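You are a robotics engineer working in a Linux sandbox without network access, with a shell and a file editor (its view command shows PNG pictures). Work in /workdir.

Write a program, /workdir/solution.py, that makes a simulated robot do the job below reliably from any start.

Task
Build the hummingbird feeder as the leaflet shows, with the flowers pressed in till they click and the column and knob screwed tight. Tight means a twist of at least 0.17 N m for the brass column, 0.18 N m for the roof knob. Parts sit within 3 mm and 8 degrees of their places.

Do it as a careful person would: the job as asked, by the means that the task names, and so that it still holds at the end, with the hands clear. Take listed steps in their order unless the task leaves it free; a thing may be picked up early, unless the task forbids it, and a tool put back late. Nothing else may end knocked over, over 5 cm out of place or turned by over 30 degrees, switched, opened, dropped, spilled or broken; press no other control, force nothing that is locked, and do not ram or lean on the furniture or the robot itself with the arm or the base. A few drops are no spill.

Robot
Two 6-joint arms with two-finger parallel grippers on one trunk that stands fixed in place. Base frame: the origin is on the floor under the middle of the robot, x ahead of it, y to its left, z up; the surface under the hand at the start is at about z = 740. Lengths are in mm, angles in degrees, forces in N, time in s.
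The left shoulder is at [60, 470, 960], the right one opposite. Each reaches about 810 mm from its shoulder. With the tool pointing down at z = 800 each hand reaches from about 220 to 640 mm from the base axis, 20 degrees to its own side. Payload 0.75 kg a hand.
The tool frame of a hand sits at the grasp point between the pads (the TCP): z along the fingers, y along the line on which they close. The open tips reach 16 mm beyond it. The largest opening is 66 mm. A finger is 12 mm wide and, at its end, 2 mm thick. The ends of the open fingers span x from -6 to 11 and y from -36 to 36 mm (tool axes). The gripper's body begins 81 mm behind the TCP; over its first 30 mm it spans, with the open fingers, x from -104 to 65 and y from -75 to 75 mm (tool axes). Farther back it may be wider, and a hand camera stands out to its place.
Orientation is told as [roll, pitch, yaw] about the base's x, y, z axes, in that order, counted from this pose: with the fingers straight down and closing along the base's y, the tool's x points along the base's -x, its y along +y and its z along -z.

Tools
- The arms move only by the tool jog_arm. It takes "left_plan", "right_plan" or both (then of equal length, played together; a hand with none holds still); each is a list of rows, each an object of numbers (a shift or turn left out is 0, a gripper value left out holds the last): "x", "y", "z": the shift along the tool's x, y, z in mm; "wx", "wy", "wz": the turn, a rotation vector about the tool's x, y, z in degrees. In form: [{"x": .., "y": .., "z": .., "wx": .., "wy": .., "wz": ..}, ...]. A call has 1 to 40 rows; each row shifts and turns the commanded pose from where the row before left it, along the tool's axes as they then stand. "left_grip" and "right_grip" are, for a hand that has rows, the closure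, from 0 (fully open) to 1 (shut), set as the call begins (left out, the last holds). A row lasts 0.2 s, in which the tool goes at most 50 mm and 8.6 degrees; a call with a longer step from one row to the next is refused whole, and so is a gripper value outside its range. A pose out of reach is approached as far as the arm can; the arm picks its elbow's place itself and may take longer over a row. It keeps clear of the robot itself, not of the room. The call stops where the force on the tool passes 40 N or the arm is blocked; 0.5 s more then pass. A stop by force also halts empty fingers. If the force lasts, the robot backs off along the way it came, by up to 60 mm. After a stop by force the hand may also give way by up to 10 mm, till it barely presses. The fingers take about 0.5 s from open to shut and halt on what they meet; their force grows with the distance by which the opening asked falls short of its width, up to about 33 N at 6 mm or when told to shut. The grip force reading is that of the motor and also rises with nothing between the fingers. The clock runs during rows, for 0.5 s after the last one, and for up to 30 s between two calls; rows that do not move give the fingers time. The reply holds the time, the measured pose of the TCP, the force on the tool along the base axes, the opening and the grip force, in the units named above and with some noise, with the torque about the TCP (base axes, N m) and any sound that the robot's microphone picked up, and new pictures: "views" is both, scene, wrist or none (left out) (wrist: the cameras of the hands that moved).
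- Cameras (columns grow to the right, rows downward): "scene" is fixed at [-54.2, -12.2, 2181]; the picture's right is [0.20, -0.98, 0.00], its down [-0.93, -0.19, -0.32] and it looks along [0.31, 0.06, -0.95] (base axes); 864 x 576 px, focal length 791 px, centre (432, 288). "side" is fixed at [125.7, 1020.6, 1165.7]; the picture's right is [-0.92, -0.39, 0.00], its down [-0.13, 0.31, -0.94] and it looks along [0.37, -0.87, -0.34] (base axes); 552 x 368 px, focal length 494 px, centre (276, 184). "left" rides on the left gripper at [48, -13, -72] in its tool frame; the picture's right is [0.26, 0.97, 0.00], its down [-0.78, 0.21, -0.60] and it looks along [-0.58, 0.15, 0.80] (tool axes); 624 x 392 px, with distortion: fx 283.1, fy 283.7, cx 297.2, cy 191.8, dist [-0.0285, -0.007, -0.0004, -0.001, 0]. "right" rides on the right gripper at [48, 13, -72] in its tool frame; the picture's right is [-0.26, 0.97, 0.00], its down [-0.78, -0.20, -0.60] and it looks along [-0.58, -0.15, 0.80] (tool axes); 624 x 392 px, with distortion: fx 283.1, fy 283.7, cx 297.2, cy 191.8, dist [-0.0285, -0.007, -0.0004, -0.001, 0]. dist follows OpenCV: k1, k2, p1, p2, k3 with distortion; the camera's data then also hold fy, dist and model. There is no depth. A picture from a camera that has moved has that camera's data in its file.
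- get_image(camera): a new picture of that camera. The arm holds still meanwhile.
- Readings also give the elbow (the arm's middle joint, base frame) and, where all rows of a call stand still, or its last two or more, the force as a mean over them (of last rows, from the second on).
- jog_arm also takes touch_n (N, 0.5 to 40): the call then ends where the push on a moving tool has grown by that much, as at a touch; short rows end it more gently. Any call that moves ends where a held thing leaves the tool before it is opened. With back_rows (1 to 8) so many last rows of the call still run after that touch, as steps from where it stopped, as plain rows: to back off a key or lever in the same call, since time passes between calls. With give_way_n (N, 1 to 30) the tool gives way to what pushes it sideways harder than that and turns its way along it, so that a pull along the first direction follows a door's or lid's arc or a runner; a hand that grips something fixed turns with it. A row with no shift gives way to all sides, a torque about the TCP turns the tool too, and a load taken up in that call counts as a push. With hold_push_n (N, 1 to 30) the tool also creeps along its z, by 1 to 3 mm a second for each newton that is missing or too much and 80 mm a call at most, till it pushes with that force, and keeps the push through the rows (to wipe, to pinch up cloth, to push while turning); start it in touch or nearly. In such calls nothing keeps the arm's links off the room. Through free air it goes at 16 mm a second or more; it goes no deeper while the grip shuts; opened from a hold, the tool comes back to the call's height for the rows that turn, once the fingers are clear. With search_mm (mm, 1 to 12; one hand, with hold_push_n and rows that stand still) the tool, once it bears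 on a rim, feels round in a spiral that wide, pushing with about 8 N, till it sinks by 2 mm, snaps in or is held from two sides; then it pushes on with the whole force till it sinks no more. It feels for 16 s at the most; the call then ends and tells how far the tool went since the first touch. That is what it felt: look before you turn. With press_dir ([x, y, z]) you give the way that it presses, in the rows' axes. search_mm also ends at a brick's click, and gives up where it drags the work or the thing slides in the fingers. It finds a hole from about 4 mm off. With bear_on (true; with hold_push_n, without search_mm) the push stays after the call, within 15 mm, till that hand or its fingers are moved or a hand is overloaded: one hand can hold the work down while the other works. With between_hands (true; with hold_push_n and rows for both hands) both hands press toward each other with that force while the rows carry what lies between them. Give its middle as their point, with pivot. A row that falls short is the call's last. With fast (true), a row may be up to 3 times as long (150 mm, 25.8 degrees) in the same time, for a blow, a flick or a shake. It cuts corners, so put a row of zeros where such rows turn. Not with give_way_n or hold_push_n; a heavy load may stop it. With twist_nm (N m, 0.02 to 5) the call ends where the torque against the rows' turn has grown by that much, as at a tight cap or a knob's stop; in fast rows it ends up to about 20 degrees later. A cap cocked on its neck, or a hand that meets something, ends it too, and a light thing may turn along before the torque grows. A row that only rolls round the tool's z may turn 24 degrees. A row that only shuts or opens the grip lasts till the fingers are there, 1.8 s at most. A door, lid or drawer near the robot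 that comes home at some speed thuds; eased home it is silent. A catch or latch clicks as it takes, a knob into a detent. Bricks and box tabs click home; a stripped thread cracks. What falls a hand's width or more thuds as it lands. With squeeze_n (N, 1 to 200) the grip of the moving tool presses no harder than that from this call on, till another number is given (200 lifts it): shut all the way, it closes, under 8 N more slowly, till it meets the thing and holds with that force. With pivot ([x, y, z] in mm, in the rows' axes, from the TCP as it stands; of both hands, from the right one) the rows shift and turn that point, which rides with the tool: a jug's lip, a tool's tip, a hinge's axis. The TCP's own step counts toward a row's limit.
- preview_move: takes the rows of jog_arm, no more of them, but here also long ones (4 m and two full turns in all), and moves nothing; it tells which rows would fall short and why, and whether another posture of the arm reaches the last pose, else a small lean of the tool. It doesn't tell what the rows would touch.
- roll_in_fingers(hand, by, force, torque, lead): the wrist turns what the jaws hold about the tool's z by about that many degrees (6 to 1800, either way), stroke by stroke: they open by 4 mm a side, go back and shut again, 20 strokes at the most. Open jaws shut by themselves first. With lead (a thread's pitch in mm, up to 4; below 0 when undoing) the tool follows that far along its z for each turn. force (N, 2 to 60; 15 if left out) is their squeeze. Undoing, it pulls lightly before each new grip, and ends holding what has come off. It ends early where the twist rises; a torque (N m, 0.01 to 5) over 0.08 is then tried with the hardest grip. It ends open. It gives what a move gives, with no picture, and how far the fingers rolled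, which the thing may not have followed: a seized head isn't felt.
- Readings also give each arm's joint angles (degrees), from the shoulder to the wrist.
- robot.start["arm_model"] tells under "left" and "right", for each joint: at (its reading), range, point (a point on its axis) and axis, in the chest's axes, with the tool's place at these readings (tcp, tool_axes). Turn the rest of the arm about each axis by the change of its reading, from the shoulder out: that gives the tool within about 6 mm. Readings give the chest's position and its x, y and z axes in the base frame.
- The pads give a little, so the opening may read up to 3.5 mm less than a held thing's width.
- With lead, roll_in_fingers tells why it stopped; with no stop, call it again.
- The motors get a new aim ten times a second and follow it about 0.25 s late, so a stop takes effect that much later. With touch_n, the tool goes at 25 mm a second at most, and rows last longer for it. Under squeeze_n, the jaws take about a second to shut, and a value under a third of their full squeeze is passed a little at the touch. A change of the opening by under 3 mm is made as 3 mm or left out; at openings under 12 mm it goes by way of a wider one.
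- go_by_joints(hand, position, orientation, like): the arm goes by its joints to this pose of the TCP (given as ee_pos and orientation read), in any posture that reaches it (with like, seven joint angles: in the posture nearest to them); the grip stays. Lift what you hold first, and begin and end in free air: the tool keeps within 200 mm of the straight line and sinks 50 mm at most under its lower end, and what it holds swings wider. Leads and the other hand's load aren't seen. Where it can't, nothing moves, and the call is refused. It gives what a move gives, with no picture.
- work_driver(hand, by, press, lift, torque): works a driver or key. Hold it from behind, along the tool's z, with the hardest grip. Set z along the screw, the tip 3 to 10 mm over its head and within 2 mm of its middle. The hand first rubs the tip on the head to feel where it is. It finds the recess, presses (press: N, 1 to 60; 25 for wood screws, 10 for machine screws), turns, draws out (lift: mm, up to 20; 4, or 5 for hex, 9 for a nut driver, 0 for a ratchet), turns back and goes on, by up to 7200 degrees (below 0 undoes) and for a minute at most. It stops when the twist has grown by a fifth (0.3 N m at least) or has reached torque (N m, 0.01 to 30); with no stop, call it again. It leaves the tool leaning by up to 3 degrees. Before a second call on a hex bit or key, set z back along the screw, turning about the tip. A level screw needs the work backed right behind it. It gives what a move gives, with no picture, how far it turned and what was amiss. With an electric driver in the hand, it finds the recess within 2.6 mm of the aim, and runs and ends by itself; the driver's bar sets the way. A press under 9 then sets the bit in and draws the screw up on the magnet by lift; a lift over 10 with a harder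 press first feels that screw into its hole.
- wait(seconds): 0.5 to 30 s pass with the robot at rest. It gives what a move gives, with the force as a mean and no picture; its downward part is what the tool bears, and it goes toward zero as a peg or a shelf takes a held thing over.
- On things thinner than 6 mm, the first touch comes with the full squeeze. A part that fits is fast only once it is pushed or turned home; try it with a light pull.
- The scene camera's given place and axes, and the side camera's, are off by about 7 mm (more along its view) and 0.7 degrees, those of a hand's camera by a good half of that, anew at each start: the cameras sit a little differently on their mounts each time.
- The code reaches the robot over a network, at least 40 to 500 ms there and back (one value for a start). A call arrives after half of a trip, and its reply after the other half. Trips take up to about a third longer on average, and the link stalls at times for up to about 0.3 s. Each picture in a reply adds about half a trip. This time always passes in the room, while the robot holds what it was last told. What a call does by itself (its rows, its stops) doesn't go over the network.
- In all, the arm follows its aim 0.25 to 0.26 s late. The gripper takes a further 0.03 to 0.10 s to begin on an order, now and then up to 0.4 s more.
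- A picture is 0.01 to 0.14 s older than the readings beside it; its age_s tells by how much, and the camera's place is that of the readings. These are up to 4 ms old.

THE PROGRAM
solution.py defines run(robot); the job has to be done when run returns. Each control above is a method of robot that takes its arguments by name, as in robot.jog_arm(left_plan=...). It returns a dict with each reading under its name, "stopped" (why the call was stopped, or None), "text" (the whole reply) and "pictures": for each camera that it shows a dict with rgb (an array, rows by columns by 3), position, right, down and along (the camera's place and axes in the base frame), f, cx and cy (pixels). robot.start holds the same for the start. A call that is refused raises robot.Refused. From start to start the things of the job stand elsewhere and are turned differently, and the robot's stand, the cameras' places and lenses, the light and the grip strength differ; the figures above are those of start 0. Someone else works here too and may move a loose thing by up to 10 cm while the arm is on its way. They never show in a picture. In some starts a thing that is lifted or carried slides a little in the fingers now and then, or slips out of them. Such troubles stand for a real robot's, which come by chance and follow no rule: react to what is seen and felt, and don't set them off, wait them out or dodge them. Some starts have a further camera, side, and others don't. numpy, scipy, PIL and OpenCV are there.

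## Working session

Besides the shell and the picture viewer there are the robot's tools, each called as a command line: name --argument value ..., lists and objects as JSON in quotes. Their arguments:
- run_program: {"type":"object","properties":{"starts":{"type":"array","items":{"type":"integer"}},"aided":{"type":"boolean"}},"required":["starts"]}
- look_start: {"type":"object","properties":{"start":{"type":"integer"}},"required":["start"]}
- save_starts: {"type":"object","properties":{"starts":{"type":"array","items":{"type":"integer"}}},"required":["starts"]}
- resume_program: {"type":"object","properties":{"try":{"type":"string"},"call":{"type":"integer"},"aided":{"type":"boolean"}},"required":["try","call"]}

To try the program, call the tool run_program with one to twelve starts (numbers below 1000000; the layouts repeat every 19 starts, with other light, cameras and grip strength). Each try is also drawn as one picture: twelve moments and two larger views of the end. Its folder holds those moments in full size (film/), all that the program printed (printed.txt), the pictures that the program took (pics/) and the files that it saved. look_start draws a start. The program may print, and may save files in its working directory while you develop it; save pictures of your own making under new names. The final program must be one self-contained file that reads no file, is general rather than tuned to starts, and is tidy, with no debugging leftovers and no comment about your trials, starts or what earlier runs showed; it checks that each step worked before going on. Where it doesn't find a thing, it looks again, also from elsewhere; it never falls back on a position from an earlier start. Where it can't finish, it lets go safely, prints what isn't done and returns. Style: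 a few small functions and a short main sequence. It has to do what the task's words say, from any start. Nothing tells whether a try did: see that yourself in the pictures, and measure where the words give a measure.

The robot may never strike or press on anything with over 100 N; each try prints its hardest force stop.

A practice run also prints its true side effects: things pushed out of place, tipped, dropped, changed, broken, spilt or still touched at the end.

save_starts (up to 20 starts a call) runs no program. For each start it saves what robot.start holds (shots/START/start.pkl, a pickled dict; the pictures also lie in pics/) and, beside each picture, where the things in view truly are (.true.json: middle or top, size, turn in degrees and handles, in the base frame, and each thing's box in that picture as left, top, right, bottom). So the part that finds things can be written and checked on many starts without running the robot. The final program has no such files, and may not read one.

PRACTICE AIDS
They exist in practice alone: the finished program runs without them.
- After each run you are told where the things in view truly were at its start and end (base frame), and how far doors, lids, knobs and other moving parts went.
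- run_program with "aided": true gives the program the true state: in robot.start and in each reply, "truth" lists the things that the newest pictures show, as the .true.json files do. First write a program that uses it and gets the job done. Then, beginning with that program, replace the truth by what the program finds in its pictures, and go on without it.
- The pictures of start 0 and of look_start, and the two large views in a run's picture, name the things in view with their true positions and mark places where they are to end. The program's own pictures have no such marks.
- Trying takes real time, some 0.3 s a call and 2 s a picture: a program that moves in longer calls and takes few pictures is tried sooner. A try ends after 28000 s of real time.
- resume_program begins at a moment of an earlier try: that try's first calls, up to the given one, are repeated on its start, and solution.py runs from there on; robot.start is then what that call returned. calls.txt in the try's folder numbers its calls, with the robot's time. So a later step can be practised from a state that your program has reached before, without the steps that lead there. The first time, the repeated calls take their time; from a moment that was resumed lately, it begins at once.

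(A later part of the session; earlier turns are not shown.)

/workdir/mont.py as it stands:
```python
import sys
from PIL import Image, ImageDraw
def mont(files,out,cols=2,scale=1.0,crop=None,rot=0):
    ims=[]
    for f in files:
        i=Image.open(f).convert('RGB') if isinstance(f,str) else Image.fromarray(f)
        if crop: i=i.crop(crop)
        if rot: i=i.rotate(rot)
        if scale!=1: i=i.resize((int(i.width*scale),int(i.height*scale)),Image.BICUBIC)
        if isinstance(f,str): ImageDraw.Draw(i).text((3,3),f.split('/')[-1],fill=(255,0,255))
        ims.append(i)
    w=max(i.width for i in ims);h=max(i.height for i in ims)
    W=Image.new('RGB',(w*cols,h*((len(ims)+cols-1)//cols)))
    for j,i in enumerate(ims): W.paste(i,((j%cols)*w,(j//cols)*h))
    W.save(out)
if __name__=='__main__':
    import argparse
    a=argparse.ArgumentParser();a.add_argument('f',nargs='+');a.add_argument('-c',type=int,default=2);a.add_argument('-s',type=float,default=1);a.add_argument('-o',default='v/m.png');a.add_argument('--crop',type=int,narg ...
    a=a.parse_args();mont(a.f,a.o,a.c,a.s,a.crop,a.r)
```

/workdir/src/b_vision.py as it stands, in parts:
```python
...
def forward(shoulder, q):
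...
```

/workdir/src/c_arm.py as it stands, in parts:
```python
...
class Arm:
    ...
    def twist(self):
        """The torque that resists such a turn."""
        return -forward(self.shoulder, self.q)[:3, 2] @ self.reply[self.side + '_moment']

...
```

```bash
cd /workdir && cat src/h_build.py; cat devkit.py dev.py exp.py fn.sh lg.sh pv.py ed.py
```

```text
from g_steps import *  # BUILD


# ---------------------------------------------------------------- the steps of the leaflet

PITCH = 1.25
TIGHT = .36  # N m as read, of which the wrist's friction takes a part


def look_round(job):
    for offset in (0, 20, -15):
        views = job.survey(offset)
        if calibrate(job.arms, views) and job.take_stock(views):
            job.views = views  # DEV
            return
    raise Trouble('not all parts were found')


def place_foot(job):
    """Clears a site at which a hand can screw from straight above, and slides the foot there."""
    foot, job.site = job.foot, building_site(job)
    for part in job.loose:
        if leeway(job, part.kind, part.middle()[:2], job.site[None]) < 0:
            goals = sum(rests(job, part, [part.kind.lying * (lean(part.pose) > 25)]), [])
            set_down(job, *fetch(job, part, goals, 35))
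    for _ in range(4):
        arm, T, end, _ = plan(job, foot, facets(FOOT, pose([*job.site, TABLE], 45 * UP)), 10, lambda tilts: abs(tilts - 30))
        drag(arm, end @ take_hold(job, arm, foot, T))
        release(arm)
        job.track([arm.look()] + job.look_at(arm.other, apply(foot.pose, 130 * UP), 120, [40]), reach=30)
        if norm(foot.pose[:2, 3] - job.site) < 12:
            return
    raise Trouble('the foot is not at its site')


def put_on(job, kind, level, entries=(STUD, POST)):
    """Lowers a part with a hole to its level, past the heights at which it meets a stud or the post."""
    part = job.next_part(kind)
    arm, seat = insert(job, part, job.foot, turned(lift(level), 4 * (kind.sides == 4)), [round(entry - level) for entry in entries], 3)
    T = job.foot.pose @ seat @ inv(arm.hold)
    T, height = pose([*arm.miss(T)[:2], 0]) @ T, arm.miss(T)[2]
    body = apply(inv(arm.hold), BODY)
    low = max(1, STUD + 6 - level - body[norm(body[:, :2], axis=1) < 20, 2].min(initial=999))
    for height in np.linspace(height, low, 2 + int(abs(height - low) / 25))[1:]:
        arm.move(lift(height) @ T, step=5)
    print('  lowered', round(low), arm.miss(T), arm.force())  # DEV
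    release(arm)
    job.add(part, level, [arm.look(), arm.other.look()])


def press_in(job, port):
    """Presses a flower into a port of the cover until it clicks."""
    part, cover = job.next_part(FLOWER), job.built[-1]
    arm, seat = insert(job, part, cover, turned(pose([*port, -7]), 0), [12], 7)
    resting, T = arm.aim, arm.tool()
    try:
        for _ in range(14):
            if not arm.clicks:
                check_width(arm)
                arm.press(3.5)
                print('   press', arm.miss(T)[:3], arm.force())  # DEV
    finally:
        if arm.clicks:
            job.loose.remove(part)
            job.flowers.append(seat)
            cover.kind = cover.kind.with_flower(port)
    arm.steer(resting)
    release(arm)
    if not arm.clicks:
        raise Trouble('the flower does not click')


def wound_back(arm, part):
    """The tool's pose on a part's axis from which the wrist has half a turn ahead of it."""
    grasps = [F @ part.grasp(0) @ pose([PAD[0, 3], 0, 0]) for F in facets(part.kind, part.pose)]
    return min(grasps, key=lambda T: abs(arm.solve(T, USUAL)[5] + 90))


def tighten(arm):
    """Turns on in small steps with the hardest grip; tells whether it is tight. The whole feeder may turn before TIGHT is read."""
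    arm.grip(0)
    twists = [0, 0, 0]
    while len(twists) < 36 and np.mean(twists[-3:]) < TIGHT:
        arm.roll(3)
        twists.append(arm.twist())
    print('   tighten', np.round(twists[3:], 2))  # DEV
    return len(twists) < 36 or np.mean(twists[-6:]) > .75 * TIGHT


def screw_down(job, level):
    """Screws the topmost part down to its level, half a turn at a time, and tightens it."""
    part, snug = job.built[-1], False
    arm = min(job.arms, key=lambda arm: norm(part.pose[:2, 3] - arm.shoulder[:2]))
    reach_for(job, arm, part, wound_back(arm, part))
    for _ in range(24):
        start, tight = arm.q[5], snug and tighten(arm)
        if not snug:
            arm.grip(0, squeeze=12)
            arm.roll(180, twist_nm=.12)
        print('   stroke', (arm.q[5] - start).round(), (arm.tool() @ lift(8))[:3, 3] - part.pose[:3, 3], arm.width, arm.twist().round(2))  # DEV
        snug = bool(arm.reply['stopped']) or arm.twist() > .15
        part.level = max(level, part.level - PITCH * (arm.q[5] - start) / 360)
        arm.grip(part.width + 11)
        if tight:
            withdraw(arm)
            part.level = level
            return job.check_top([arm.look()] + job.look_at(arm.other, part.middle(), 120, [45, 55]))
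        arm.roll(-90 - arm.q[5])
        job.track_turned([arm.look()])
        arm.settle(wound_back(arm, part), 1, 2, tries=4)
    raise Trouble(f'the {part.kind.name} does not get tight')


STEPS = [('foot', place_foot), ('ant moat', put_on, MOAT, 18), ('spacer', put_on, SPACER, 52), ('perch ring', put_on, PERCH, 86),
         ('basin', put_on, BASIN, 106), ('cover', put_on, COVER, 134), *[('flower', press_in, port) for port in PORTS],
         ('column', put_on, COLUMN, 160, [STUD]), ('screwing the column', screw_down, 154), ('roof', put_on, ROOF, 192, [221]),
         ('knob', put_on, KNOB, 233, [238]), ('screwing the knob', screw_down, 226)]


# ---------------------------------------------------------------- the main sequence

def back_off(job):
    """Takes both hands out of the way, and puts down what they hold."""
    for arm in job.arms:
        if arm.load and (arm.load in job.built or arm.width < arm.load.width - 6 or job.engaged(arm.tool() @ arm.hold)):
            arm.load = None
        if not arm.load:
            arm.grip(min(OPEN, arm.width + 10))
        arm.move(lift(np.clip(TABLE + 290 - arm.tool()[2, 3], 0, 60)) @ arm.tool(), step=10)
        if not arm.load:
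            arm.grip(OPEN)
    for arm in job.arms:
        if arm.load:
            job.park(arm.other)
            put_aside(job, arm)


def attempt(job, step, *details):
    """Does a step; after trouble, looks where things are now and tries again."""
    job.slot, loose = [], len(job.loose)
    for tries in range(6):
        try:
            if tries:
                back_off(job)
                job.find_feeder()
                if job.busy in job.loose:
                    job.find(job.busy)
            return step(job, *details)
        except Trouble as trouble:
            print('Trouble:', trouble)
            print('TROUBLE at call', job.robot.n)  # DEV
            if len(job.loose) < loose:
                return attempt(job, back_off)
    raise Trouble('this step keeps going wrong')


def clear_hands(job):
    for _ in range(4):
        try:
            back_off(job)
            for arm in job.arms:
                job.park(arm)
            return
        except Trouble as trouble:
            print('Trouble:', trouble)


def run(robot):
    job, steps = Job(robot), list(STEPS)
    try:
        look_round(job)
        save(job, 'survey')  # DEV
        while steps:
            attempt(job, *steps[0][1:])
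            steps.pop(0)
            save(job, len(STEPS) - len(steps))  # DEV
        print('The feeder is built.')
    except Trouble as trouble:
        print(f'Giving up, as {trouble}. Not done:', ', '.join(step[0] for step in steps))
    clear_hands(job)
"""dev harness: logging robot wrapper, checkpoints, overlays"""
import sys,pickle,os,time,glob
sys.path.insert(0,'/workdir/src')
import numpy as np,cv2
np.set_printoptions(precision=2,suppress=True,linewidth=220)
class Logged:
    def __init__(s,robot,n0=0):
        s._r=robot;s.start=robot.start;s.Refused=robot.Refused;s.n=n0;s.f=open('calls.log','w');s.truth=robot.start.get('truth');s.clock=robot.start['clock']
    def note(s,arm,rep):
        if arm.side+'_moment' in rep:
            with open('trace.txt','a') as f: print(s.n,int(arm.side=='left'),*arm.q,*arm.aim,*rep[arm.side+'_wrist_force'],*rep[arm.side+'_moment'],file=f)
    def remarks(s,rep):
        return ' / '.join(l for l in rep['text'].split('\n') if not l.startswith(('left_','right_','clock','chest','left joints','right joints','truth','stops so far')))
    def __getattr__(s,name):
        if name.startswith('_'): raise AttributeError(name)
        def f(**kw):
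            s.n+=1;rep=getattr(s._r,name)(**kw);s.clock=rep.get('clock',s.clock)
            if rep.get('truth'): s.truth=rep['truth']
            h=kw.get('hand') or kw.get('camera') or ('left' if 'left_plan' in kw else 'right')
            k={a:(len(b) if a.endswith('_plan') else b) for a,b in kw.items()}
            print(s.n,round(s.clock,1),name,k,'|',*[rep.get(h+x) for x in('_ee_pos','_orientation','_wrist_force','_moment','_width','_finger_force')],'|',rep.get('stopped'),s.remarks(rep),file=s.f,flush=True)
            return rep
        return f
def save(job,name):
    r=job.robot
    import d_parts as D
    class P(pickle.Pickler):
        def persistent_id(s,o): return 'robot' if o is r else o.name if type(o).__name__=='Kind' and o in D.KINDS else None
    for a in job.arms: a.reply={k:v for k,v in a.reply.items() if k!='pictures'}
    if name!='survey': job.views=None
    P(open(f'state_{name}.pkl','wb')).dump((r.n,job));print('== checkpoint',name,'call',r.n,'t',round(r.clock))
def load(robot,path):
    import d_parts as D
    KN={k.name:k for k in vars(D).values() if isinstance(k,D.Kind)}
    class U(pickle.Unpickler):
        def persistent_load(s,k): return robot if k=='robot' else KN[k]
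    n,job=U(open(path,'rb')).load()
    if robot is not None: robot.n=n
    return job
def overlay(view,items,name=None,scale=2):
    from a_geometry import apply
    im=cv2.resize(view.rgb,None,fx=scale,fy=scale,interpolation=cv2.INTER_CUBIC)
    for S,T in items:
        X,U,N=view.outline(S,T,[o for o in items if o[0] is not S])
        for u in U: cv2.circle(im,tuple((((u+.5)*scale-.5)*16).astype(int)),12,(0,255,255),-1,cv2.LINE_AA,4)
    if name: cv2.imwrite(name,im[...,::-1])
    return im
TN={'feeder foot':'FOOT','ant moat':'MOAT','bamboo spacer':'SPACER','perch ring':'PERCH','nectar basin':'BASIN','feeder cover':'COVER','feeder roof':'ROOF','feeder flower':'FLOWER','brass column':'COLUMN','roof knob':'KNOB'}
def truth_parts(things):
    import d_parts as D
    out=[]
    for t in things:
        if t['name'] in TN:
            k=getattr(D,TN[t['name']]);out.append(D.Part(k,D.pose(t['centre'])@D.spin('z',t['yaw'])@D.spin('y',t['tilt'])@D.lift(-t['size'][2]/2)))
    return out
def layout(n):
    import json
    th={}
    for f in sorted(glob.glob(f'/workdir/shots/{n%19}/pics/*.true.json')):
        for t in json.load(open(f))['things']: th[(t['name'],tuple(t['centre']))]=t
    return list(th.values())
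def picfile(run,call):
    """picture file of a get_image call of a run (call numbers of calls.log)"""
    calls=[int(l.split()[0]) for l in open(f'/workdir/runs/{run}/calls.log') if ' get_image ' in l]
    files=sorted((f for f in glob.glob(f'/workdir/runs/{run}/pics/*.png') if not os.path.basename(f).startswith('000')),key=lambda f:int(os.path.basename(f).split('_')[0]))
    return files[len(files)-len(calls)+calls.index(call)]
def reply_at(run,call):
    """q, width of both arms at a call"""
    q={}
    for l in open(f'/workdir/runs/{run}/trace.txt'):
        v=l.split()
        if int(v[0])<=call: q['left' if v[1]=='1' else 'right']=np.array(v[2:8],float)
    w={}
    for l in open(f'/workdir/runs/{run}/calls.log'):
        if int(l.split()[0])<=call and 'jog_arm' in l:
            w['left' if 'left_plan' in l else 'right']=float(l.split('|')[1].split()[-2])
    return q,w
def view_at(job,run,call):
    import json,b_vision as B,c_arm as C
    f=picfile(run,call);p=json.load(open(f[:-3]+'json'));p['rgb']=cv2.imread(f)[...,::-1].copy()
    q,w=reply_at(run,call)
    for a in job.arms: a.q=q.get(a.side,a.q);a.width=w.get(a.side,a.width)
    arm=job.arms[0 if 'left' in f.split('/')[-1] else 1]
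    v=B.View(arm,p)
    v.others=[([B.Lump(c) for piece in B.FINGER for c in B.both_fingers(piece,arm.other.width)]+[B.Lump(C.BODY)],arm.other.tool())]
    return v
import sys
sys.path.insert(0,'/workdir')
from exp import *
def run(robot):
    quiet(lambda: h_build.run(Logged(robot)))
from devkit import *
from h_build import *
import h_build,contextlib,traceback
h_build.save=save
def tr(R,name): return [(t['centre'],t['yaw'],t['tilt']) for t in R.truth if name in t['name']]
def quiet(f):
    with open('log.txt','w',buffering=1) as o, contextlib.redirect_stdout(o):
        try: f()
        except Exception: traceback.print_exc(file=o)
    L=open('log.txt').read().split('\n')
    print(*[l[:110] for l in L if l.startswith(('Trouble','Giving','The feeder')) or 'Error' in l][-8:],sep='\n')
def go_on(robot,path,n=None):
    R=Logged(robot);job=load(R,path)
    for a in job.arms: a.read(robot.start)
    k=path.split('_')[-1][:-4];k=0 if k=='survey' else int(k)
    for i,step in list(enumerate(STEPS))[k:n]:
        attempt(job,*step[1:]);save(job,i+1)
    clear_hands(job)
c () 
{ 
    awk -v a=$2 -v b=$3 '$1>=a&&$1<=b' runs/$1/calls.log | sed 's/jog_arm//; s/right_//g; s/left_//g; s/| None//; s/None //g; s/, .squeeze_n.: 200//' | cut -c1-${4:-200}
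}
q () 
{ 
    awk -v a=$2 -v b=$3 '$1>=a&&$1<=b{printf "%s %s q:",$1,$2; for(i=3;i<=8;i++) printf " %.0f",$i; printf "  aim:"; for(i=9;i<=14;i++) printf " %.0f",$i; print ""}' runs/$1/trace.txt
}
#!/bin/bash
# lg.sh run [before] : trouble context
grep -v -E "^   (press|stroke|drag)|^  track" runs/$1/log.txt | grep -B${2:-3} -E "^TROUBLE" | cut -c1-${3:-190} | head -${4:-40}
import sys
from devkit import *
from mont import mont
run=sys.argv[1];calls=[int(a) for a in sys.argv[2:]]
mont([picfile(run,c) for c in calls],'v/m.png',2 if len(calls)<5 else 3,1 if len(calls)<5 else .8)
def sub(f,a,b,n=1):
    s=open('/workdir/src/'+f).read();assert s.count(a)>=1,(f,a);open('/workdir/src/'+f,'w').write(s.replace(a,b) if n==0 else s.replace(a,b,n))
def cut(f,a,b,new=''):
    s=open('/workdir/src/'+f).read();i=s.index(a);j=s.index(b,i) if b else len(s);open('/workdir/src/'+f,'w').write(s[:i]+new+s[j:])
```

```bash
cd /workdir && ls runs | tail -12; . ./fn.sh; grep -n -v -E "^   (press|stroke|drag)" runs/042_start7/log.txt | cut -c1-200 | sed -n 1,120p
```

```text
041_start14
041_start16
041_start2
041_start3
041_start5
041_start6
041_start7
042_start1
042_start16
042_start3
042_start6
042_start7
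1:calibration 4154 1579 911 0.125
2:== checkpoint survey call 38 t 109
3:  site [441.91  59.78] -> [389.07  80.  ] [510. 641.] 49.0 room 119.0
4:  plan flower left tilt 0 final [398. 280. 740.] cost 0 here 0
5:  seen [-0.25 -0.68  0.07  0.06  0.08  0.46] 0.74 0.79
6:  gripped 26.1 [-1.25  2.05 -1.9 ]
7:  hold [ 1.48  0.13  1.63  0.07  1.27 -0.05] 0.72 26.1
8:  set down [ 0.32 -0.33 -1.35 -0.16 -0.03  0.19] [-7.2, 4.0, 11.7]
9:  plan flower left tilt 0 final [388. 230. 740.] cost 0 here 0
10:  seen [ 0.03 -0.   -0.23  0.1   0.03 -0.54] 0.66 0.67
11:  gripped 26.1 [-0.22 -0.01 -0.69]
12:  hold [ 0.61 -0.    3.1  -0.17  2.13  0.07] 0.74 26.1
13:  set down [ 0.29 -0.27 -1.81 -0.15 -0.1  -0.09] [-2.4, 1.0, 8.0]
14:  plan foot left tilt 30 final [389.  80. 740.] cost 5 here 0
15:  track [ 0.02 -0.32 -0.17 -0.05  0.04  0.18] other hold  top [-0.  -0.  -0.1  0.3] [0.63]
16:  gripped 12.1 [ 0.14  0.53 -0.56]
29:  track [-0.33  1.01 -0.05  0.06  0.11 -0.3 ] other [ 0.08 -0.76 -0.48] hold  top [-0.   0.  -0.  -0.5] [0.41]
30:== checkpoint 1 call 118 t 249
31:  plan ant moat left tilt 40 final [392.  79. 766.] cost 32 here 9
32:  seen [ 2.87 -0.01 -0.65 -0.97  0.24  1.82] 0.59 0.38
33:  gripped 25.0 [-0.6  -0.76 -0.98]
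34:  hold [-1.81  0.39  3.82 -0.05  0.42  0.37] 0.49 25.0
35:  track [-1.31 -2.09  0.1  -0.   -0.   -0.65] other [ 2.91  1.75 -0.23] [ 1.09  2.09 -1.08] hold [ 0.43 -0.27  0.03 -0.01 -0.28  0.1 ] top [ 0.  -0.   0.1 -1. ] [0.18 0.45]
36:Trouble: the feeder is not where it was
37:TROUBLE at call 134
38:  hold [-0.06  0.05  0.41 -0.    0.09 -0.29] 0.5 25.0
39:  set down [ 2.17 -1.42 -0.67 -0.29 -0.44  0.22] [-0.4, 0.6, 4.4]
40:  found feeder [335.96 124.92 739.95] -0.0 0.6
41:  track [-0.36  0.31 -0.13  0.06  0.31  0.02] other [ 0.56  0.41 -1.38] hold  top [-0.  -0.  -0.1  0. ] [0.62]
42:  on the feeder? 0.1
43:  found [('ant moat', array([505.12,  20.51, 738.58]), 0, np.float64(0.6))] of [0.6  0.08 0.08]
44:  plan ant moat left tilt 45 final [336. 125. 766.] cost 21 here 4
45:  seen [-0.02  0.09 -1.33 -0.14  0.12  1.67] 0.66 0.37
46:  gripped 25.0 [-1.09 -2.17 -0.64]
47:  hold [-0.32  0.7   1.07  0.17 -0.88  0.29] 0.48 25.0
48:  track [-0.85 -0.31  0.23 -0.24  0.12 -0.21] other [ 2.45  0.06 -1.04] [ 0.45 -1.31  0.  ] hold [-0.08 -0.47  0.16  0.07 -1.03 -0.  ] top [-0.  -0.   0.2 -0.3] [0.56 0.42]
49:   peck [ 0.4 -0.1  0. ] [-0.2  0.8 -3.9] [-1.2, 1.2, 0.4]
50:   peck [-0.7 -0.7 -2.3] [-0.8 -1.1 -3.9] [-0.5, -1.2, 1.1]
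51:  lowered 1 [-0.67 -0.64 -0.26 -0.18  0.07  0.06] [-0.6, 2.5, 2.9]
52:  track [-0.8  -0.27 -0.66  0.03  0.15  0.74] other [-0.48 -0.11  0.66] hold  top [-0.3 -0.2 -0.4 -0. ] [0.7  0.69]
53:  top 0.69 0.39 -0.4
54:== checkpoint 2 call 211 t 444
55:  plan spacer right tilt 35 final [336. 124. 799.] cost 13 here 4
56:  seen [-0.22  0.09 -0.09  0.06  0.05 -0.03] 0.83 0.74
57:  gripped 28.1 [ 0.34 -0.08 -0.  ]
58:  hold [ 0.84  0.06 -0.18 -0.09  0.04  0.06] 0.76 28.1
59:  track [-0.32 -0.23  0.76 -0.06  0.04 -0.08] other [ 0.58  1.55 -0.87] [ 0.36 -0.53 -0.55] hold [-0.49 -0.11 -0.2  -0.03 -0.    0.02] top [-0.  -0.  -0.7  0. ] [0.69 0.39 0.65]
60:   peck [-0.1  2.1  2.5] [-0.5  0.8 -2.8] [-0.6  0.2 -2.8] [-0.5 -0.8 -3.4] [1.8, 6.6, 0.4]
61:   peck [-0.3  0.3 -1.3] [-0.7 -0.1 -3.6] [3.6, 8.9, -1.7]
62:  lowered 1 [ 0.52  0.63  0.51  0.27 -0.29 -0.17] [2.5, 7.2, 8.0]
63:  jog: right right hand out of reach, approached as far as the arm can: row 1 (row 1: the arm can't take that pose from this posture; short by 0.0 mm and 3.0 degrees)
64:  track [ 0.   -0.24  0.08 -0.06  0.21 -0.54] other [-0.84 -0.16 -0.62] hold  top [ 0.2 -0.   1.7 -0. ] [0.66 0.77 0.77]
65:  top 0.77 0.79 1.5
66:== checkpoint 3 call 251 t 511
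67:  plan perch ring left tilt 0 final [336. 123. 834.] cost 0 here 0
68:  seen [ 0.09  0.83 -0.47 -0.03  0.29 -0.57] 0.64 0.5
69:  gripped 25.0 [ 0.6  -0.29 -0.19]
70:  hold [-1.25 -0.   -0.65  0.42 -0.   -0.02] 0.59 25.0
71:  track [-0.86 -2.01  0.72 -0.15  0.26 -0.09] other [-0.77  0.85 -0.31] [ 0.85  0.46 -0.63] hold [ 0.67 -0.06 -0.48  0.07  0.05  0.31] top [ 0.3  0.   1.4 -0. ] [0.58 0.62 0.64 0.58]
72:   peck [-0.1  0.2 -2.1] [-0.8  0.5 -4.5] [0.7, -1.2, 2.3]
73:   peck [ 0.7  1.2 -3.4] [2.9, -1.1, 0.9]
74:  lowered 1 [ 0.3  -0.16  1.45 -0.27 -0.15  0.02] [3.8, -4.3, 3.2]
75:  track [ 0.38  0.35 -0.58 -0.08  0.04 -0.36] other [0.16 1.12 0.78] hold  top [-0.1 -0.2  0.4  0.1] [0.51 0.   0.   0.66]
76:  top 0.66 0.59 0.5
77:== checkpoint 4 call 286 t 575
78:  plan basin left tilt 0 final [336. 124. 853.] cost 0 here 0
79:  seen [ 0.03  0.99 -0.6  -0.19  0.18  0.23] 0.87 0.76
80:  gripped 25.0 [-0.8  -0.47 -0.43]
81:  hold [-1.2  -0.41  0.2  -0.16 -0.13 -0.25] 0.73 25.0
82:  track [ 0.09 -1.08  0.7  -0.22 -0.09  0.29] other [ 0.63  0.64 -1.03] [-0.07  0.21  0.12] hold [ 0.95  0.26 -0.44 -0.07  0.15 -0.06] top [-0.1 -0.2  0.4 -0.3] [0.66 0.   0.   0.63 0.53]
83:   peck [ 0.1 -0.3 -3.6] [0.3, -0.9, 2.1]
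84:   peck [ 0.  -0.2 -1.5] [-0.7  0.1 -4.3] [1.3, -0.7, 1.8]
85:  lowered 1 [ 0.31  0.26  0.86 -0.01 -0.06 -0.1 ] [1.4, -0.5, 1.4]
86:  track [-0.21  0.16  0.02 -0.01  0.21  0.51] other [-0.81  1.4   0.56] hold  top [ 0.1 -0.1  0.5 -0.4] [0.53 0.   0.   0.7  0.65]
87:  top 0.65 0.41 0.5
88:== checkpoint 5 call 317 t 633
89:  plan cover right tilt 35 final [337. 124. 882.] cost 11 here 4
90:  seen [ 0.55  0.33  0.56 -0.38 -0.48  0.09] 0.77 0.51
91:Trouble: something keeps the fingers from the cover
92:TROUBLE at call 338
93:  found feeder [335.16 123.95 740.18] -0.0 0.61
94:  track [ 0.38 -0.94 -0.09 -0.15  0.22 -0.49] other [0.06 1.5  0.77] hold  top [-0.   0.1 -0.1 -1.4] [0.57 0.5  0.   0.76 0.66]
95:  on the feeder? 0
96:  found [('cover', array([470.96, -95.74, 740.48]), 1, np.float64(0.79))] of [0.79]
97:  plan cover right tilt 30 final [336. 123. 881.] cost 19 here 4
98:  seen [-0.36  0.38  0.42  0.12 -0.11  0.15] 0.81 0.56
99:Trouble: something keeps the fingers from the cover
100:TROUBLE at call 378
101:  found feeder [335.3  123.85 740.14] -0.0 0.61
102:  track [ 0.32 -0.82 -0.05 -0.2   0.21 -0.41] other [0.46 1.7  0.19] hold  top [-0.   0.  -0.1  0.4] [0.58 0.52 0.   0.76 0.66]
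103:  on the feeder? 0
104:  found [('cover', array([485.05, -92.72, 740.44]), 1, np.float64(0.8))] of [0.8]
105:  plan cover right tilt -30 final [336. 123. 881.] cost 24 here 4
106:  seen [ 0.04  0.09  0.31 -0.16 -0.23 -0.19] 0.86 0.57
107:Trouble: something keeps the fingers from the cover
108:TROUBLE at call 421
109:  found feeder [335.22 123.62 740.25] -0.0 0.62
110:  track [ 0.55 -0.98 -0.13 -0.13  0.3  -0.04] other [-0.01  1.98  0.75] hold  top [-0.   0.1 -0.2 -0.1] [0.6  0.5  0.   0.74 0.65]
111:  on the feeder? 0
112:  found [('cover', array([482.74, -85.77, 740.42]), 1, np.float64(0.8))] of [0.8]
113:  plan cover left tilt 50 final [336. 123. 882.] cost 27 here 10
114:  seen [ 0.57 -0.05 -0.2   0.22 -0.34  0.02] 0.79 0.42
115:  gripped 25.4 [ 0.16 -1.06 -1.56]
116:  hold [ 1.44  0.21 -1.23 -0.1  -0.14 -0.17] 0.76 25.4
117:Trouble: no free way for the right hand
118:TROUBLE at call 460
119:  hold [-1.   -0.02  3.46  0.41 -0.93  0.11] 0.57 25.4
120:  set down [ 0.93 -1.33 -0.52 -0.66  0.14  0.55] [2.8, -1.3, 8.5]
121:  found feeder [335.09 123.86 740.19] 0.0 0.62
122:  track [-0.37 -1.25 -0.15 -0.17  0.26 -0.83] other [0.47 1.59 0.29] hold  top [ 0.   0.1 -0.  -0.5] [0.58 0.48 0.   0.75 0.65]
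123:  on the feeder? 0.08
124:  found [('cover', array([477.23, -69.84, 740.39]), 1, np.float64(0.81))] of [0.81]
125:  plan cover right tilt 35 final [336. 123. 881.] cost 11 here 3
126:  seen [-0.03  0.23  0.5  -0.38 -0.22 -0.09] 0.82 0.59
127:Trouble: something keeps the fingers from the cover
128:TROUBLE at call 517
129:  found feeder [335.28 123.48 740.16] 0.0 0.61
130:  track [ 0.22 -1.26 -0.02 -0.09  0.28 -0.12] other [0.4  1.53 0.69] hold  top [-0.1  0.1 -0.3  0.8] [0.58 0.54 0.   0.76 0.66]
131:  on the feeder? 0.08
132:  found [('cover', array([477.24, -69.92, 740.39]), 1, np.float64(0.81))] of [0.81]
```

```bash
cd /workdir && . ./fn.sh; c 042_start7 320 340 220; q 042_start7 325 338; c 042_start7 366 378 220; q 042_start7 368 378; python pv.py 042_start7 $(awk '$1>=318&&$1<=345&&/get_image/{print $1}' runs/042_start7/calls.log)
```

```text
320 639.9 get_image {'camera': 'right'}  | taken
321 641.0  {'plan': 1, 'grip': 0.4696969696969697} | [465.1, -108.9, 767.1] [-1.8, -33.1, 100.4] [-6.3, -3.0, 2.8] [-0.04, 0.1, 0.09] 34.7 0.0  
322 641.9  {'plan': 1} | [465.6, -106.5, 767.6] [-2.4, -33.4, 100.9] [-2.8, -2.1, -1.4] [-0.02, -0.06, -0.01] 34.7 0.1  
323 642.7  {'plan': 1} | [468.3, -104.6, 775.7] [-3.5, -33.8, 101.6] [0.8, 1.1, -3.4] [0.03, 0.04, -0.01] 34.7 0.0  
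324 643.6  {'plan': 1} | [470.3, -103.9, 782.1] [-4.3, -34.2, 102.2] [0.7, -0.2, -2.9] [-0.01, -0.09, -0.05] 34.7 0.0  
325 644.4  {'plan': 1} | [472.2, -102.4, 786.7] [-5.1, -34.3, 102.6] [6.7, 3.3, -3.1] [-0.03, 0.07, 0.09] 34.7 0.1  
326 645.2  {'plan': 1} | [470.9, -102.0, 784.8] [-4.8, -34.3, 102.5] [-2.8, -0.8, 1.1] [-0.02, -0.12, -0.01] 34.7 0.0  
327 646.1  {'plan': 1} | [470.0, -102.7, 783.4] [-4.6, -34.1, 102.6] [-1.4, -0.8, 0.0] [0.04, -0.04, 0.0] 34.7 0.0  
328 647.4  {'plan': 3} | [468.4, -96.2, 774.9] [-3.8, -33.8, 101.7] [-5.8, -4.4, 1.8] [0.05, 0.01, -0.02] 34.7 0.0  
329 648.2  {'plan': 1} | [468.7, -95.8, 774.9] [-4.0, -34.0, 102.0] [0.8, 0.2, -1.4] [-0.02, -0.04, -0.06] 34.7 0.0  
330 649.0  {'plan': 1} | [468.9, -97.1, 774.2] [-4.0, -34.3, 102.0] [6.8, 4.7, -3.4] [-0.08, 0.07, 0.05] 34.7 0.0  
331 649.9  {'plan': 1} | [468.9, -97.5, 774.1] [-4.1, -34.2, 102.0] [0.9, 0.6, -3.3] [0.05, -0.03, -0.07] 34.7 0.1  
332 650.7  {'plan': 1} | [469.0, -97.1, 774.7] [-4.1, -34.3, 102.1] [-0.8, 1.1, -2.1] [0.01, -0.11, -0.03] 34.7 0.0  
333 651.6  {'plan': 1} | [469.2, -96.7, 775.2] [-4.1, -34.4, 102.0] [2.2, 1.3, -2.5] [0.0, -0.03, -0.03] 34.7 0.1  
334 652.4  {'plan': 1} | [469.7, -96.7, 775.4] [-4.5, -34.4, 102.3] [4.2, 3.0, -2.1] [-0.05, 0.07, 0.06] 34.7 0.1  
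335 653.9  {'plan': 4} | [469.0, -89.2, 762.1] [-3.7, -33.8, 101.3] [-6.7, -5.6, 2.3] [0.03, -0.01, 0.01] 34.7 0.1  
336 654.7  {'plan': 1} | [468.6, -88.4, 761.9] [-4.2, -34.1, 101.8] [6.6, 4.3, -3.2] [0.0, 0.07, 0.07] 34.7 0.0  
337 655.6  {'plan': 1} | [468.3, -88.7, 761.8] [-4.1, -34.1, 101.8] [2.5, 1.8, -3.5] [0.03, -0.11, -0.07] 34.7 0.1  
338 656.4  {'plan': 1} | [469.4, -89.2, 762.2] [-4.4, -34.2, 102.1] [4.6, 3.6, -3.3] [0.0, -0.06, 0.01] 34.7 0.1  
339 657.2  {'plan': 1, 'grip': 0.0} | [331.7, 415.6, 1022.0] [-4.3, -0.7, -7.7] [0.7, -0.2, 0.3] [0.0, -0.03, 0.03] 65.9 0.0  
340 658.1  {'plan': 1} | [331.9, 416.0, 1029.2] [-4.3, -0.4, -7.8] [0.2, -0.5, -3.3] [0.04, -0.14, 0.03] 65.9 0.0  
325 0 q: 31 44 83 46 45 -101  aim: 32 41 80 41 48 -95
326 0 q: 31 44 83 46 45 -101  aim: 32 43 80 41 48 -95
327 0 q: 31 45 83 45 45 -101  aim: 32 42 80 41 48 -95
328 0 q: 32 46 82 45 45 -99  aim: 33 45 79 41 47 -93
329 0 q: 32 46 82 45 45 -100  aim: 33 43 79 41 47 -94
330 0 q: 32 46 82 46 45 -101  aim: 32 43 80 41 47 -94
331 0 q: 32 46 82 46 44 -101  aim: 33 43 79 41 47 -95
332 0 q: 32 46 82 46 45 -101  aim: 33 43 79 41 47 -95
333 0 q: 32 46 82 46 45 -101  aim: 33 43 79 41 47 -95
334 0 q: 32 46 82 46 44 -101  aim: 33 43 79 41 47 -95
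335 0 q: 33 48 81 46 44 -99  aim: 34 47 78 41 46 -93
336 0 q: 33 48 81 46 43 -100  aim: 33 45 78 42 46 -94
337 0 q: 33 48 81 46 43 -100  aim: 33 45 78 42 46 -94
338 0 q: 33 48 81 47 43 -101  aim: 33 44 78 42 46 -94
366 742.7 get_image {'camera': 'right'}  | taken
367 744.0  {'plan': 2, 'grip': 0.4696969696969697} | [453.2, -80.7, 779.4] [1.2, -32.2, 8.4] [-5.2, -5.3, 4.2] [-0.14, 0.02, -0.06] 34.7 0.1  
368 744.8  {'plan': 1} | [456.7, -80.7, 780.7] [1.6, -32.5, 7.8] [0.6, 1.7, -1.9] [0.0, 0.05, 0.0] 34.7 0.1  
369 745.6  {'plan': 1} | [458.6, -81.0, 784.5] [2.2, -32.9, 7.1] [4.2, 7.2, -3.5] [-0.11, 0.05, -0.03] 34.7 0.0  
370 746.5  {'plan': 1} | [459.5, -79.2, 791.0] [2.7, -33.3, 6.9] [2.9, 3.0, -3.1] [-0.03, 0.0, -0.04] 34.7 0.1  
371 747.7  {'plan': 3} | [463.5, -78.7, 782.5] [2.2, -32.9, 7.4] [-6.2, -5.5, 5.9] [0.07, -0.03, 0.04] 34.7 0.6  
372 748.6  {'plan': 1} | [465.0, -77.8, 783.2] [2.6, -33.3, 7.1] [0.9, 2.2, -0.2] [-0.11, -0.02, -0.04] 34.7 0.1  
373 749.4  {'plan': 1} | [465.3, -77.9, 783.3] [2.8, -33.4, 6.8] [4.7, 4.4, -2.9] [-0.09, 0.03, -0.12] 34.7 0.1  
374 750.2  {'plan': 1} | [465.1, -77.9, 783.3] [2.8, -33.4, 6.7] [-0.7, -1.3, -0.1] [-0.02, -0.05, 0.05] 34.7 0.0  
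375 751.1  {'plan': 1} | [465.0, -76.8, 783.7] [3.1, -33.5, 6.8] [2.9, 3.7, -1.3] [-0.08, 0.05, -0.09] 34.7 0.1  
376 752.0  {'plan': 1} | [465.5, -76.9, 784.0] [3.2, -33.6, 6.6] [-1.7, -2.7, 0.2] [0.05, -0.02, 0.05] 34.7 0.0  
377 752.8  {'plan': 1} | [464.8, -77.2, 783.6] [3.0, -33.4, 6.7] [-2.6, -3.5, 0.8] [0.07, -0.03, 0.06] 34.7 0.1  
378 754.2  {'plan': 4} | [473.1, -71.4, 782.3] [3.1, -34.3, 7.5] [-7.5, -5.4, 14.7] [-0.18, 0.01, -0.01] 34.7 0.0  
368 0 q: 52 41 89 -43 31 78  aim: 52 39 86 -40 35 73
369 0 q: 52 41 90 -44 31 78  aim: 52 38 86 -40 35 73
370 0 q: 52 40 90 -44 31 78  aim: 52 37 86 -40 35 73
371 0 q: 51 42 88 -43 31 77  aim: 51 41 85 -39 35 72
372 0 q: 51 42 88 -44 30 78  aim: 52 40 85 -40 35 73
373 0 q: 51 42 88 -44 30 78  aim: 52 39 85 -40 34 73
374 0 q: 51 42 88 -44 30 79  aim: 52 40 85 -40 34 73
375 0 q: 51 42 88 -44 30 79  aim: 52 40 85 -40 34 73
376 0 q: 51 42 88 -44 30 79  aim: 52 40 85 -40 34 73
377 0 q: 51 42 88 -44 30 78  aim: 52 40 85 -40 34 73
378 0 q: 51 43 86 -44 30 78  aim: 51 44 83 -40 34 72
```

View /workdir/v/m.png

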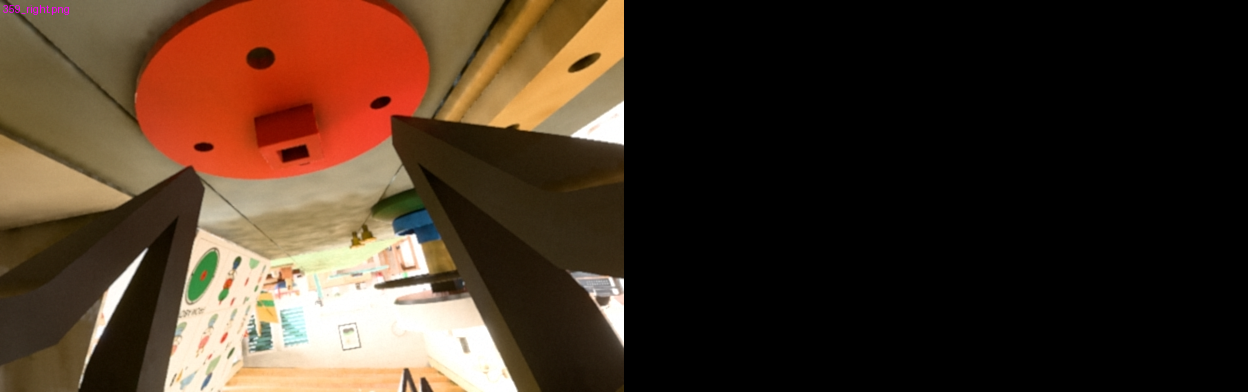

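```bash
cd /workdir && . ./fn.sh; c 042_start7 243 256 420; q 042_start7 240 256; q 042_start7 256 322 | awk '$2==0'
```

```text
243 501.9  {'plan': 5} | [330.3, 129.4, 912.1] [-2.3, -38.0, 48.8] [1.2, 1.9, 9.1] [-0.18, 0.12, -0.06] 26.9 33.1  
244 503.9  {'plan': 7} | [330.1, 130.6, 875.5] [-2.5, -37.5, 49.3] [3.2, 6.8, 5.8] [-0.06, 0.03, -0.06] 26.9 33.6  
245 505.4  {'plan': 4} | [329.2, 130.6, 859.6] [-2.5, -37.8, 49.4] [5.7, 10.9, 5.5] [-0.06, 0.02, -0.07] 26.9 33.0  
246 507.2  {'plan': 6} | [328.5, 130.5, 831.4] [-2.4, -37.4, 49.2] [2.5, 7.2, 8.0] [-0.07, 0.09, -0.07] 26.9 32.8  
247 508.9  {'plan': 1, 'grip': 0.4257575757575758} | [328.9, 130.1, 831.2] [-2.6, -37.2, 49.3] [-0.8, -2.2, 0.0] [-0.09, -0.01, -0.01] 37.8 0.1  right hand out of reach, approached as far as the arm can: row 1 (row 1: the arm can't take that pose from this posture; short by 0.0 mm and 3.0 degrees)
248 510.3  {'plan': 4} | [308.5, 101.7, 839.4] [-2.5, -37.5, 49.2] [3.2, 8.4, -3.3] [0.08, -0.01, 0.02] 37.8 0.0  
249 511.4  {'plan': 1, 'grip': 0.0} | [307.8, 101.0, 839.6] [-2.8, -37.3, 49.4] [2.4, 6.7, -2.8] [0.1, -0.01, 0.02] 65.9 0.1  
250 511.4 get_image {'camera': 'right'}  | taken
251 511.4 get_image {'camera': 'left'}  | taken
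252 519.3  {'plan': 30} | [335.3, -431.1, 1003.6] [0.3, -3.3, 12.3] [2.4, -0.1, 1.2] [-0.01, -0.13, 0.0] 65.9 0.1  
253 526.4  {'plan': 32, 'grip': 0.0} | [482.1, 368.5, 820.0] [-3.6, 1.8, 1.3] [1.7, -0.4, 2.4] [0.03, 0.11, -0.02] 65.9 0.1  
254 526.4 get_image {'camera': 'left'}  | taken
255 527.8  {'plan': 2, 'grip': 0.4696969696969697} | [482.7, 374.3, 778.1] [-3.2, 1.9, 1.1] [2.4, 0.0, 1.7] [-0.02, 0.16, -0.01] 35.1 0.1  
256 528.6  {'plan': 1} | [482.0, 375.2, 777.7] [-3.1, 2.1, 1.2] [-0.6, -0.2, -1.4] [-0.02, -0.16, 0.05] 35.1 0.2  
240 0 q: 70 44 55 -21 49 32  aim: 70 42 55 -20 49 31
241 0 q: 70 44 56 -21 48 32  aim: 70 41 56 -20 48 32
242 0 q: 70 43 56 -21 48 32  aim: 70 42 56 -20 48 32
243 0 q: 70 44 59 -22 44 34  aim: 70 45 59 -21 44 33
244 0 q: 70 47 60 -23 40 35  aim: 70 48 61 -23 41 35
245 0 q: 70 48 62 -25 38 37  aim: 70 49 62 -24 39 37
246 0 q: 70 50 62 -26 36 39  aim: 70 52 63 -25 36 38
247 0 q: 70 50 62 -26 36 39  aim: 70 52 63 -25 36 38
248 0 q: 71 43 75 -32 31 46  aim: 72 41 71 -27 36 41
249 0 q: 72 43 75 -32 31 46  aim: 72 41 71 -27 36 41
252 0 q: 8 -16 118 1 75 -5  aim: 11 -16 112 -1 82 -1
253 1 q: -12 28 98 -5 55 -10  aim: -12 29 98 -4 55 -11
255 1 q: -11 33 99 -5 49 -9  aim: -11 34 99 -3 49 -10
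256 1 q: -11 33 99 -5 49 -9  aim: -11 33 99 -3 49 -10
267 0 q: 92 29 78 -55 64 94  aim: 92 31 70 -51 67 88
269 0 q: 45 18 97 52 45 -86  aim: 46 19 90 46 48 -78
287 0 q: 8 -15 118 -3 75 -1  aim: 12 -15 112 -5 82 3
298 0 q: 92 36 81 -71 60 109  aim: 91 36 75 -67 61 102
300 0 q: 37 23 90 61 64 -106  aim: 38 33 79 60 64 -103
301 0 q: 37 32 84 63 63 -109  aim: 38 33 79 60 64 -103
319 0 q: 28 43 85 43 48 -99  aim: 29 41 83 39 51 -93
321 0 q: 31 46 83 45 45 -100  aim: 32 45 80 40 47 -93
322 0 q: 31 46 83 45 45 -100  aim: 32 43 80 41 48 -94
```

```bash
cd /workdir && grep -h "jog:" runs/04[012]*/log.txt | cut -c1-230 | sort | uniq -c | sort -rn | head -40
```

```text
      3   jog: left stopped in row 3 (left hand): the force on the tool passed its limit at 40 N (the readings are from after the stop); the commanded pose is now the measured one
      3   jog: left stopped in row 16 (left hand): the torque grew by the amount asked; the commanded pose is now the measured one
      2   jog: left stopped in row 14 (left hand): the torque grew by the amount asked; the commanded pose is now the measured one
      2   jog: left stopped in row 1 (left hand): the force on the tool passed its limit at 40 N (the readings are from after the stop); the commanded pose is now the measured one
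      1   jog: right stopped in row 3 (right hand): the torque grew by the amount asked; the commanded pose is now the measured one
      1   jog: right stopped in row 3 (right hand): the held thing left the tool; the commanded pose is now the measured one
      1   jog: right stopped in row 3 (right hand): the force on the tool passed its limit at 40 N (the readings are from after the stop); the commanded pose is now the measured one
      1   jog: right stopped in row 2 (right hand): the force on the tool passed its limit at 40 N (the readings are from after the stop); the commanded pose is now the measured one
      1   jog: right stopped in row 16 (right hand): the torque grew by the amount asked; the commanded pose is now the measured one
      1   jog: right stopped in row 15 (right hand): the torque grew by the amount asked; the commanded pose is now the measured one
      1   jog: right right hand out of reach, approached as far as the arm can: row 8 (row 8: the arm can't take that pose from this posture; short by 14.0 mm and 1.0 degrees)
      1   jog: right right hand out of reach, approached as far as the arm can: row 5 (row 5: the arm can't take that pose from this posture; short by 21.0 mm and 5.0 degrees)
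      1   jog: right right hand out of reach, approached as far as the arm can: row 4 (row 4: joint 5 at its end (1 is at the shoulder); short by 8.0 mm and 2.0 degrees)
      1   jog: right right hand out of reach, approached as far as the arm can: row 29 (row 29: the arm can't take that pose from this posture; short by 22.0 mm and 3.0 degrees)
      1   jog: right right hand out of reach, approached as far as the arm can: row 27 (row 27: the arm can't take that pose from this posture; short by 3.0 mm and 3.0 degrees)
      1   jog: right right hand out of reach, approached as far as the arm can: row 25 (row 25: the arm can't take that pose from this posture; short by 6.0 mm and 2.0 degrees)
      1   jog: right right hand out of reach, approached as far as the arm can: row 23 (row 23: the arm would meet the robot's body; short by 5.0 mm and 0.0 degrees)
      1   jog: right right hand out of reach, approached as far as the arm can: row 21 (row 21: the arm can't take that pose from this posture; short by 10.0 mm and 3.0 degrees)
      1   jog: right right hand out of reach, approached as far as the arm can: row 2 (row 2: the arm can't take that pose from this posture; short by 6.0 mm and 2.0 degrees)
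      1   jog: right right hand out of reach, approached as far as the arm can: row 2 (row 2: joint 4 at its end (1 is at the shoulder); short by 18.0 mm and 6.0 degrees)
      1   jog: right right hand out of reach, approached as far as the arm can: row 16 (row 16: the arm can't take that pose from this posture; short by 8.0 mm and 1.0 degrees)
      1   jog: right right hand out of reach, approached as far as the arm can: row 12 (row 12: the arm can't take that pose from this posture; short by 7.0 mm and 2.0 degrees)
      1   jog: right right hand out of reach, approached as far as the arm can: row 10 (row 10: joint 5 at its end (1 is at the shoulder); short by 13.0 mm and 5.0 degrees)
      1   jog: right right hand out of reach, approached as far as the arm can: row 1 (row 1: the arm can't take that pose from this posture; short by 17.0 mm and 1.0 degrees)
      1   jog: right right hand out of reach, approached as far as the arm can: row 1 (row 1: the arm can't take that pose from this posture; short by 14.0 mm and 2.0 degrees)
      1   jog: right right hand out of reach, approached as far as the arm can: row 1 (row 1: the arm can't take that pose from this posture; short by 0.0 mm and 3.0 degrees)
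      1   jog: right right hand out of reach, approached as far as the arm can: row 1 (row 1: joint 5 at its end (1 is at the shoulder); short by 9.0 mm and 5.0 degrees)
      1   jog: left stopped in row 8 (left hand): the torque grew by the amount asked; the commanded pose is now the measured one
      1   jog: left stopped in row 5 (left hand): the force on the tool passed its limit at 46 N (the readings are from after the stop); the commanded pose is now the measured one
      1   jog: left stopped in row 5 (left hand): the force on the tool passed its limit at 40 N (the readings are from after the stop); the commanded pose is now the measured one
      1   jog: left stopped in row 3 (left hand): the torque grew by the amount asked; the commanded pose is now the measured one
      1   jog: left stopped in row 2 (left hand): the held thing left the tool; the commanded pose is now the measured one
      1   jog: left stopped in row 15 (left hand): the torque grew by the amount asked; the commanded pose is now the measured one
      1   jog: left stopped in row 12 (left hand): the torque grew by the amount asked; the commanded pose is now the measured one
      1   jog: left stopped in row 10 (left hand): the torque grew by the amount asked; the commanded pose is now the measured one
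```

```bash
cd /workdir && cat > t17.py <<'E'
from devkit import *
from h_build import *
import sys
def wrench_q(q,F,M):
    sh=np.zeros(3);T=forward(sh,q)
    J=[]
    for e in np.eye(6):
        P=forward(sh,q+e*.01);J.append(np.r_[(P[:3,3]-T[:3,3])/1000,np.radians(twist(P@inv(T))[3:])]/np.radians(.01))
    return np.array(J)@np.r_[F,M]
for run in sys.argv[1:]:
    D=np.loadtxt(f'runs/{run}/trace.txt')
    print(run,[l[:60] for l in open(f'runs/{run}/log.txt') if 'jog:' in l][:3])
    for side in (0,1):
        d=D[D[:,1]==side][:250]
        tau=np.array([wrench_q(r[2:8],r[14:17],r[17:20]) for r in d])
        off=d[:,8:14]-d[:,2:8]
        reach=np.array([norm(forward(np.zeros(3),r[2:8])[:2,3]) for r in d])
        res=off+tau/STIFFNESS
        print(side,len(d),'off med',np.median(off,0),'sd',off.std(0),'| res med',np.median(res,0),'mad',np.median(np.abs(res-np.median(res,0)),0),'p99',np.percentile(np.abs(res-np.median(res,0)),98,axis=0))
        print('   slopes',[round(np.polyfit(-tau[:,j],off[:,j],1)[0]**-1,2) for j in range(6)],'vs reach',[np.polyfit(reach,res[:,j],1).round(4) for j in (1,2)])
E
python t17.py 042_start3 042_start16 042_start1
```

```text
042_start3 ['  jog: left stopped in row 14 (left hand): the torque grew b', '  jog: left stopped in row 3 (left hand): the torque grew by']
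0 250 off med [-0.04 -0.25  0.68  0.17 -0.3   0.04] sd [0.19 1.41 0.72 0.6  0.4  0.47] | res med [-0.04 -0.35  0.54  0.17 -0.39  0.05] mad [0.19 0.73 0.33 0.3  0.33 0.27] p99 [0.74 2.57 1.48 1.21 1.15 1.06]
   slopes [np.float64(28.98), np.float64(3.4), np.float64(5.41), np.float64(1.31), np.float64(11.68), np.float64(0.42)] vs reach [array([-0.  ,  0.45]), array([ 0.  , -0.34])]
1 250 off med [ 0.03  0.18 -0.07  0.04  0.07 -0.14] sd [0.21 3.24 1.57 1.55 1.26 3.49] | res med [ 0.04  0.02 -0.13  0.04 -0.02 -0.14] mad [0.16 0.72 0.37 0.14 0.29 0.26] p99 [0.75 2.4  1.4  1.14 1.19 1.63]
   slopes [np.float64(293.81), np.float64(3.14), np.float64(7.31), np.float64(1.0), np.float64(3.45), np.float64(0.34)] vs reach [array([-0.02,  7.83]), array([ 0.  , -2.41])]
042_start16 ['  jog: left stopped in row 10 (left hand): the torque grew b', '  jog: right stopped in row 3 (right hand): the held thing l', '  jog: left stopped in row 14 (left hand): the torque grew b']
0 250 off med [-0.05 -0.56  0.88  0.43 -0.52 -0.1 ] sd [2.16 1.85 2.34 1.62 1.79 8.21] | res med [-0.05 -0.66  0.68  0.43 -0.66 -0.13] mad [0.2  0.73 0.42 0.33 0.41 0.41] p99 [0.74 2.6  1.34 1.51 1.2  1.79]
   slopes [np.float64(3.33), np.float64(3.92), np.float64(3.76), np.float64(1.2), np.float64(5.42), np.float64(0.22)] vs reach [array([-0.  ,  1.38]), array([ 0.  , -0.25])]
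1 250 off med [-0.14  0.51  0.12  0.39 -0.26 -0.28] sd [0.23 1.89 1.08 0.95 0.62 1.4 ] | res med [-0.13  0.38 -0.04  0.38 -0.36 -0.28] mad [0.14 0.44 0.23 0.21 0.25 0.21] p99 [0.77 2.49 1.28 1.37 1.36 1.34]
   slopes [np.float64(25.42), np.float64(3.07), np.float64(3.17), np.float64(1.43), np.float64(24.99), np.float64(-0.53)] vs reach [array([-0.  ,  1.24]), array([ 0.  , -0.42])]
042_start1 ['  jog: left stopped in row 1 (left hand): the force on the t', '  jog: left stopped in row 8 (left hand): the torque grew by', '  jog: left stopped in row 16 (left hand): the torque grew b']
0 250 off med [-0.1  -0.22  0.77  0.14 -0.48 -0.06] sd [0.37 4.1  2.8  1.02 0.77 1.74] | res med [-0.1  -0.27  0.62  0.1  -0.5  -0.04] mad [0.17 0.58 0.36 0.33 0.41 0.28] p99 [0.59 2.54 3.48 1.11 1.45 1.01]
   slopes [np.float64(3.62), np.float64(4.53), np.float64(5.07), np.float64(1.79), np.float64(8.69), np.float64(1.06)] vs reach [array([-0.01,  3.08]), array([ 0.01, -2.32])]
1 250 off med [ 0.76  0.54 -0.18  0.52  0.28  0.03] sd [0.76 1.32 0.62 2.37 1.36 6.93] | res med [ 0.46  0.22 -0.28  0.35  0.35  0.01] mad [0.32 0.4  0.32 0.23 0.55 0.18] p99 [0.97 2.03 1.28 0.83 1.65 0.55]
   slopes [np.float64(3.72), np.float64(2.63), np.float64(5.38), np.float64(1.33), np.float64(8.78), np.float64(-0.57)] vs reach [array([-0.  ,  1.38]), array([-0.  ,  1.51])]
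```

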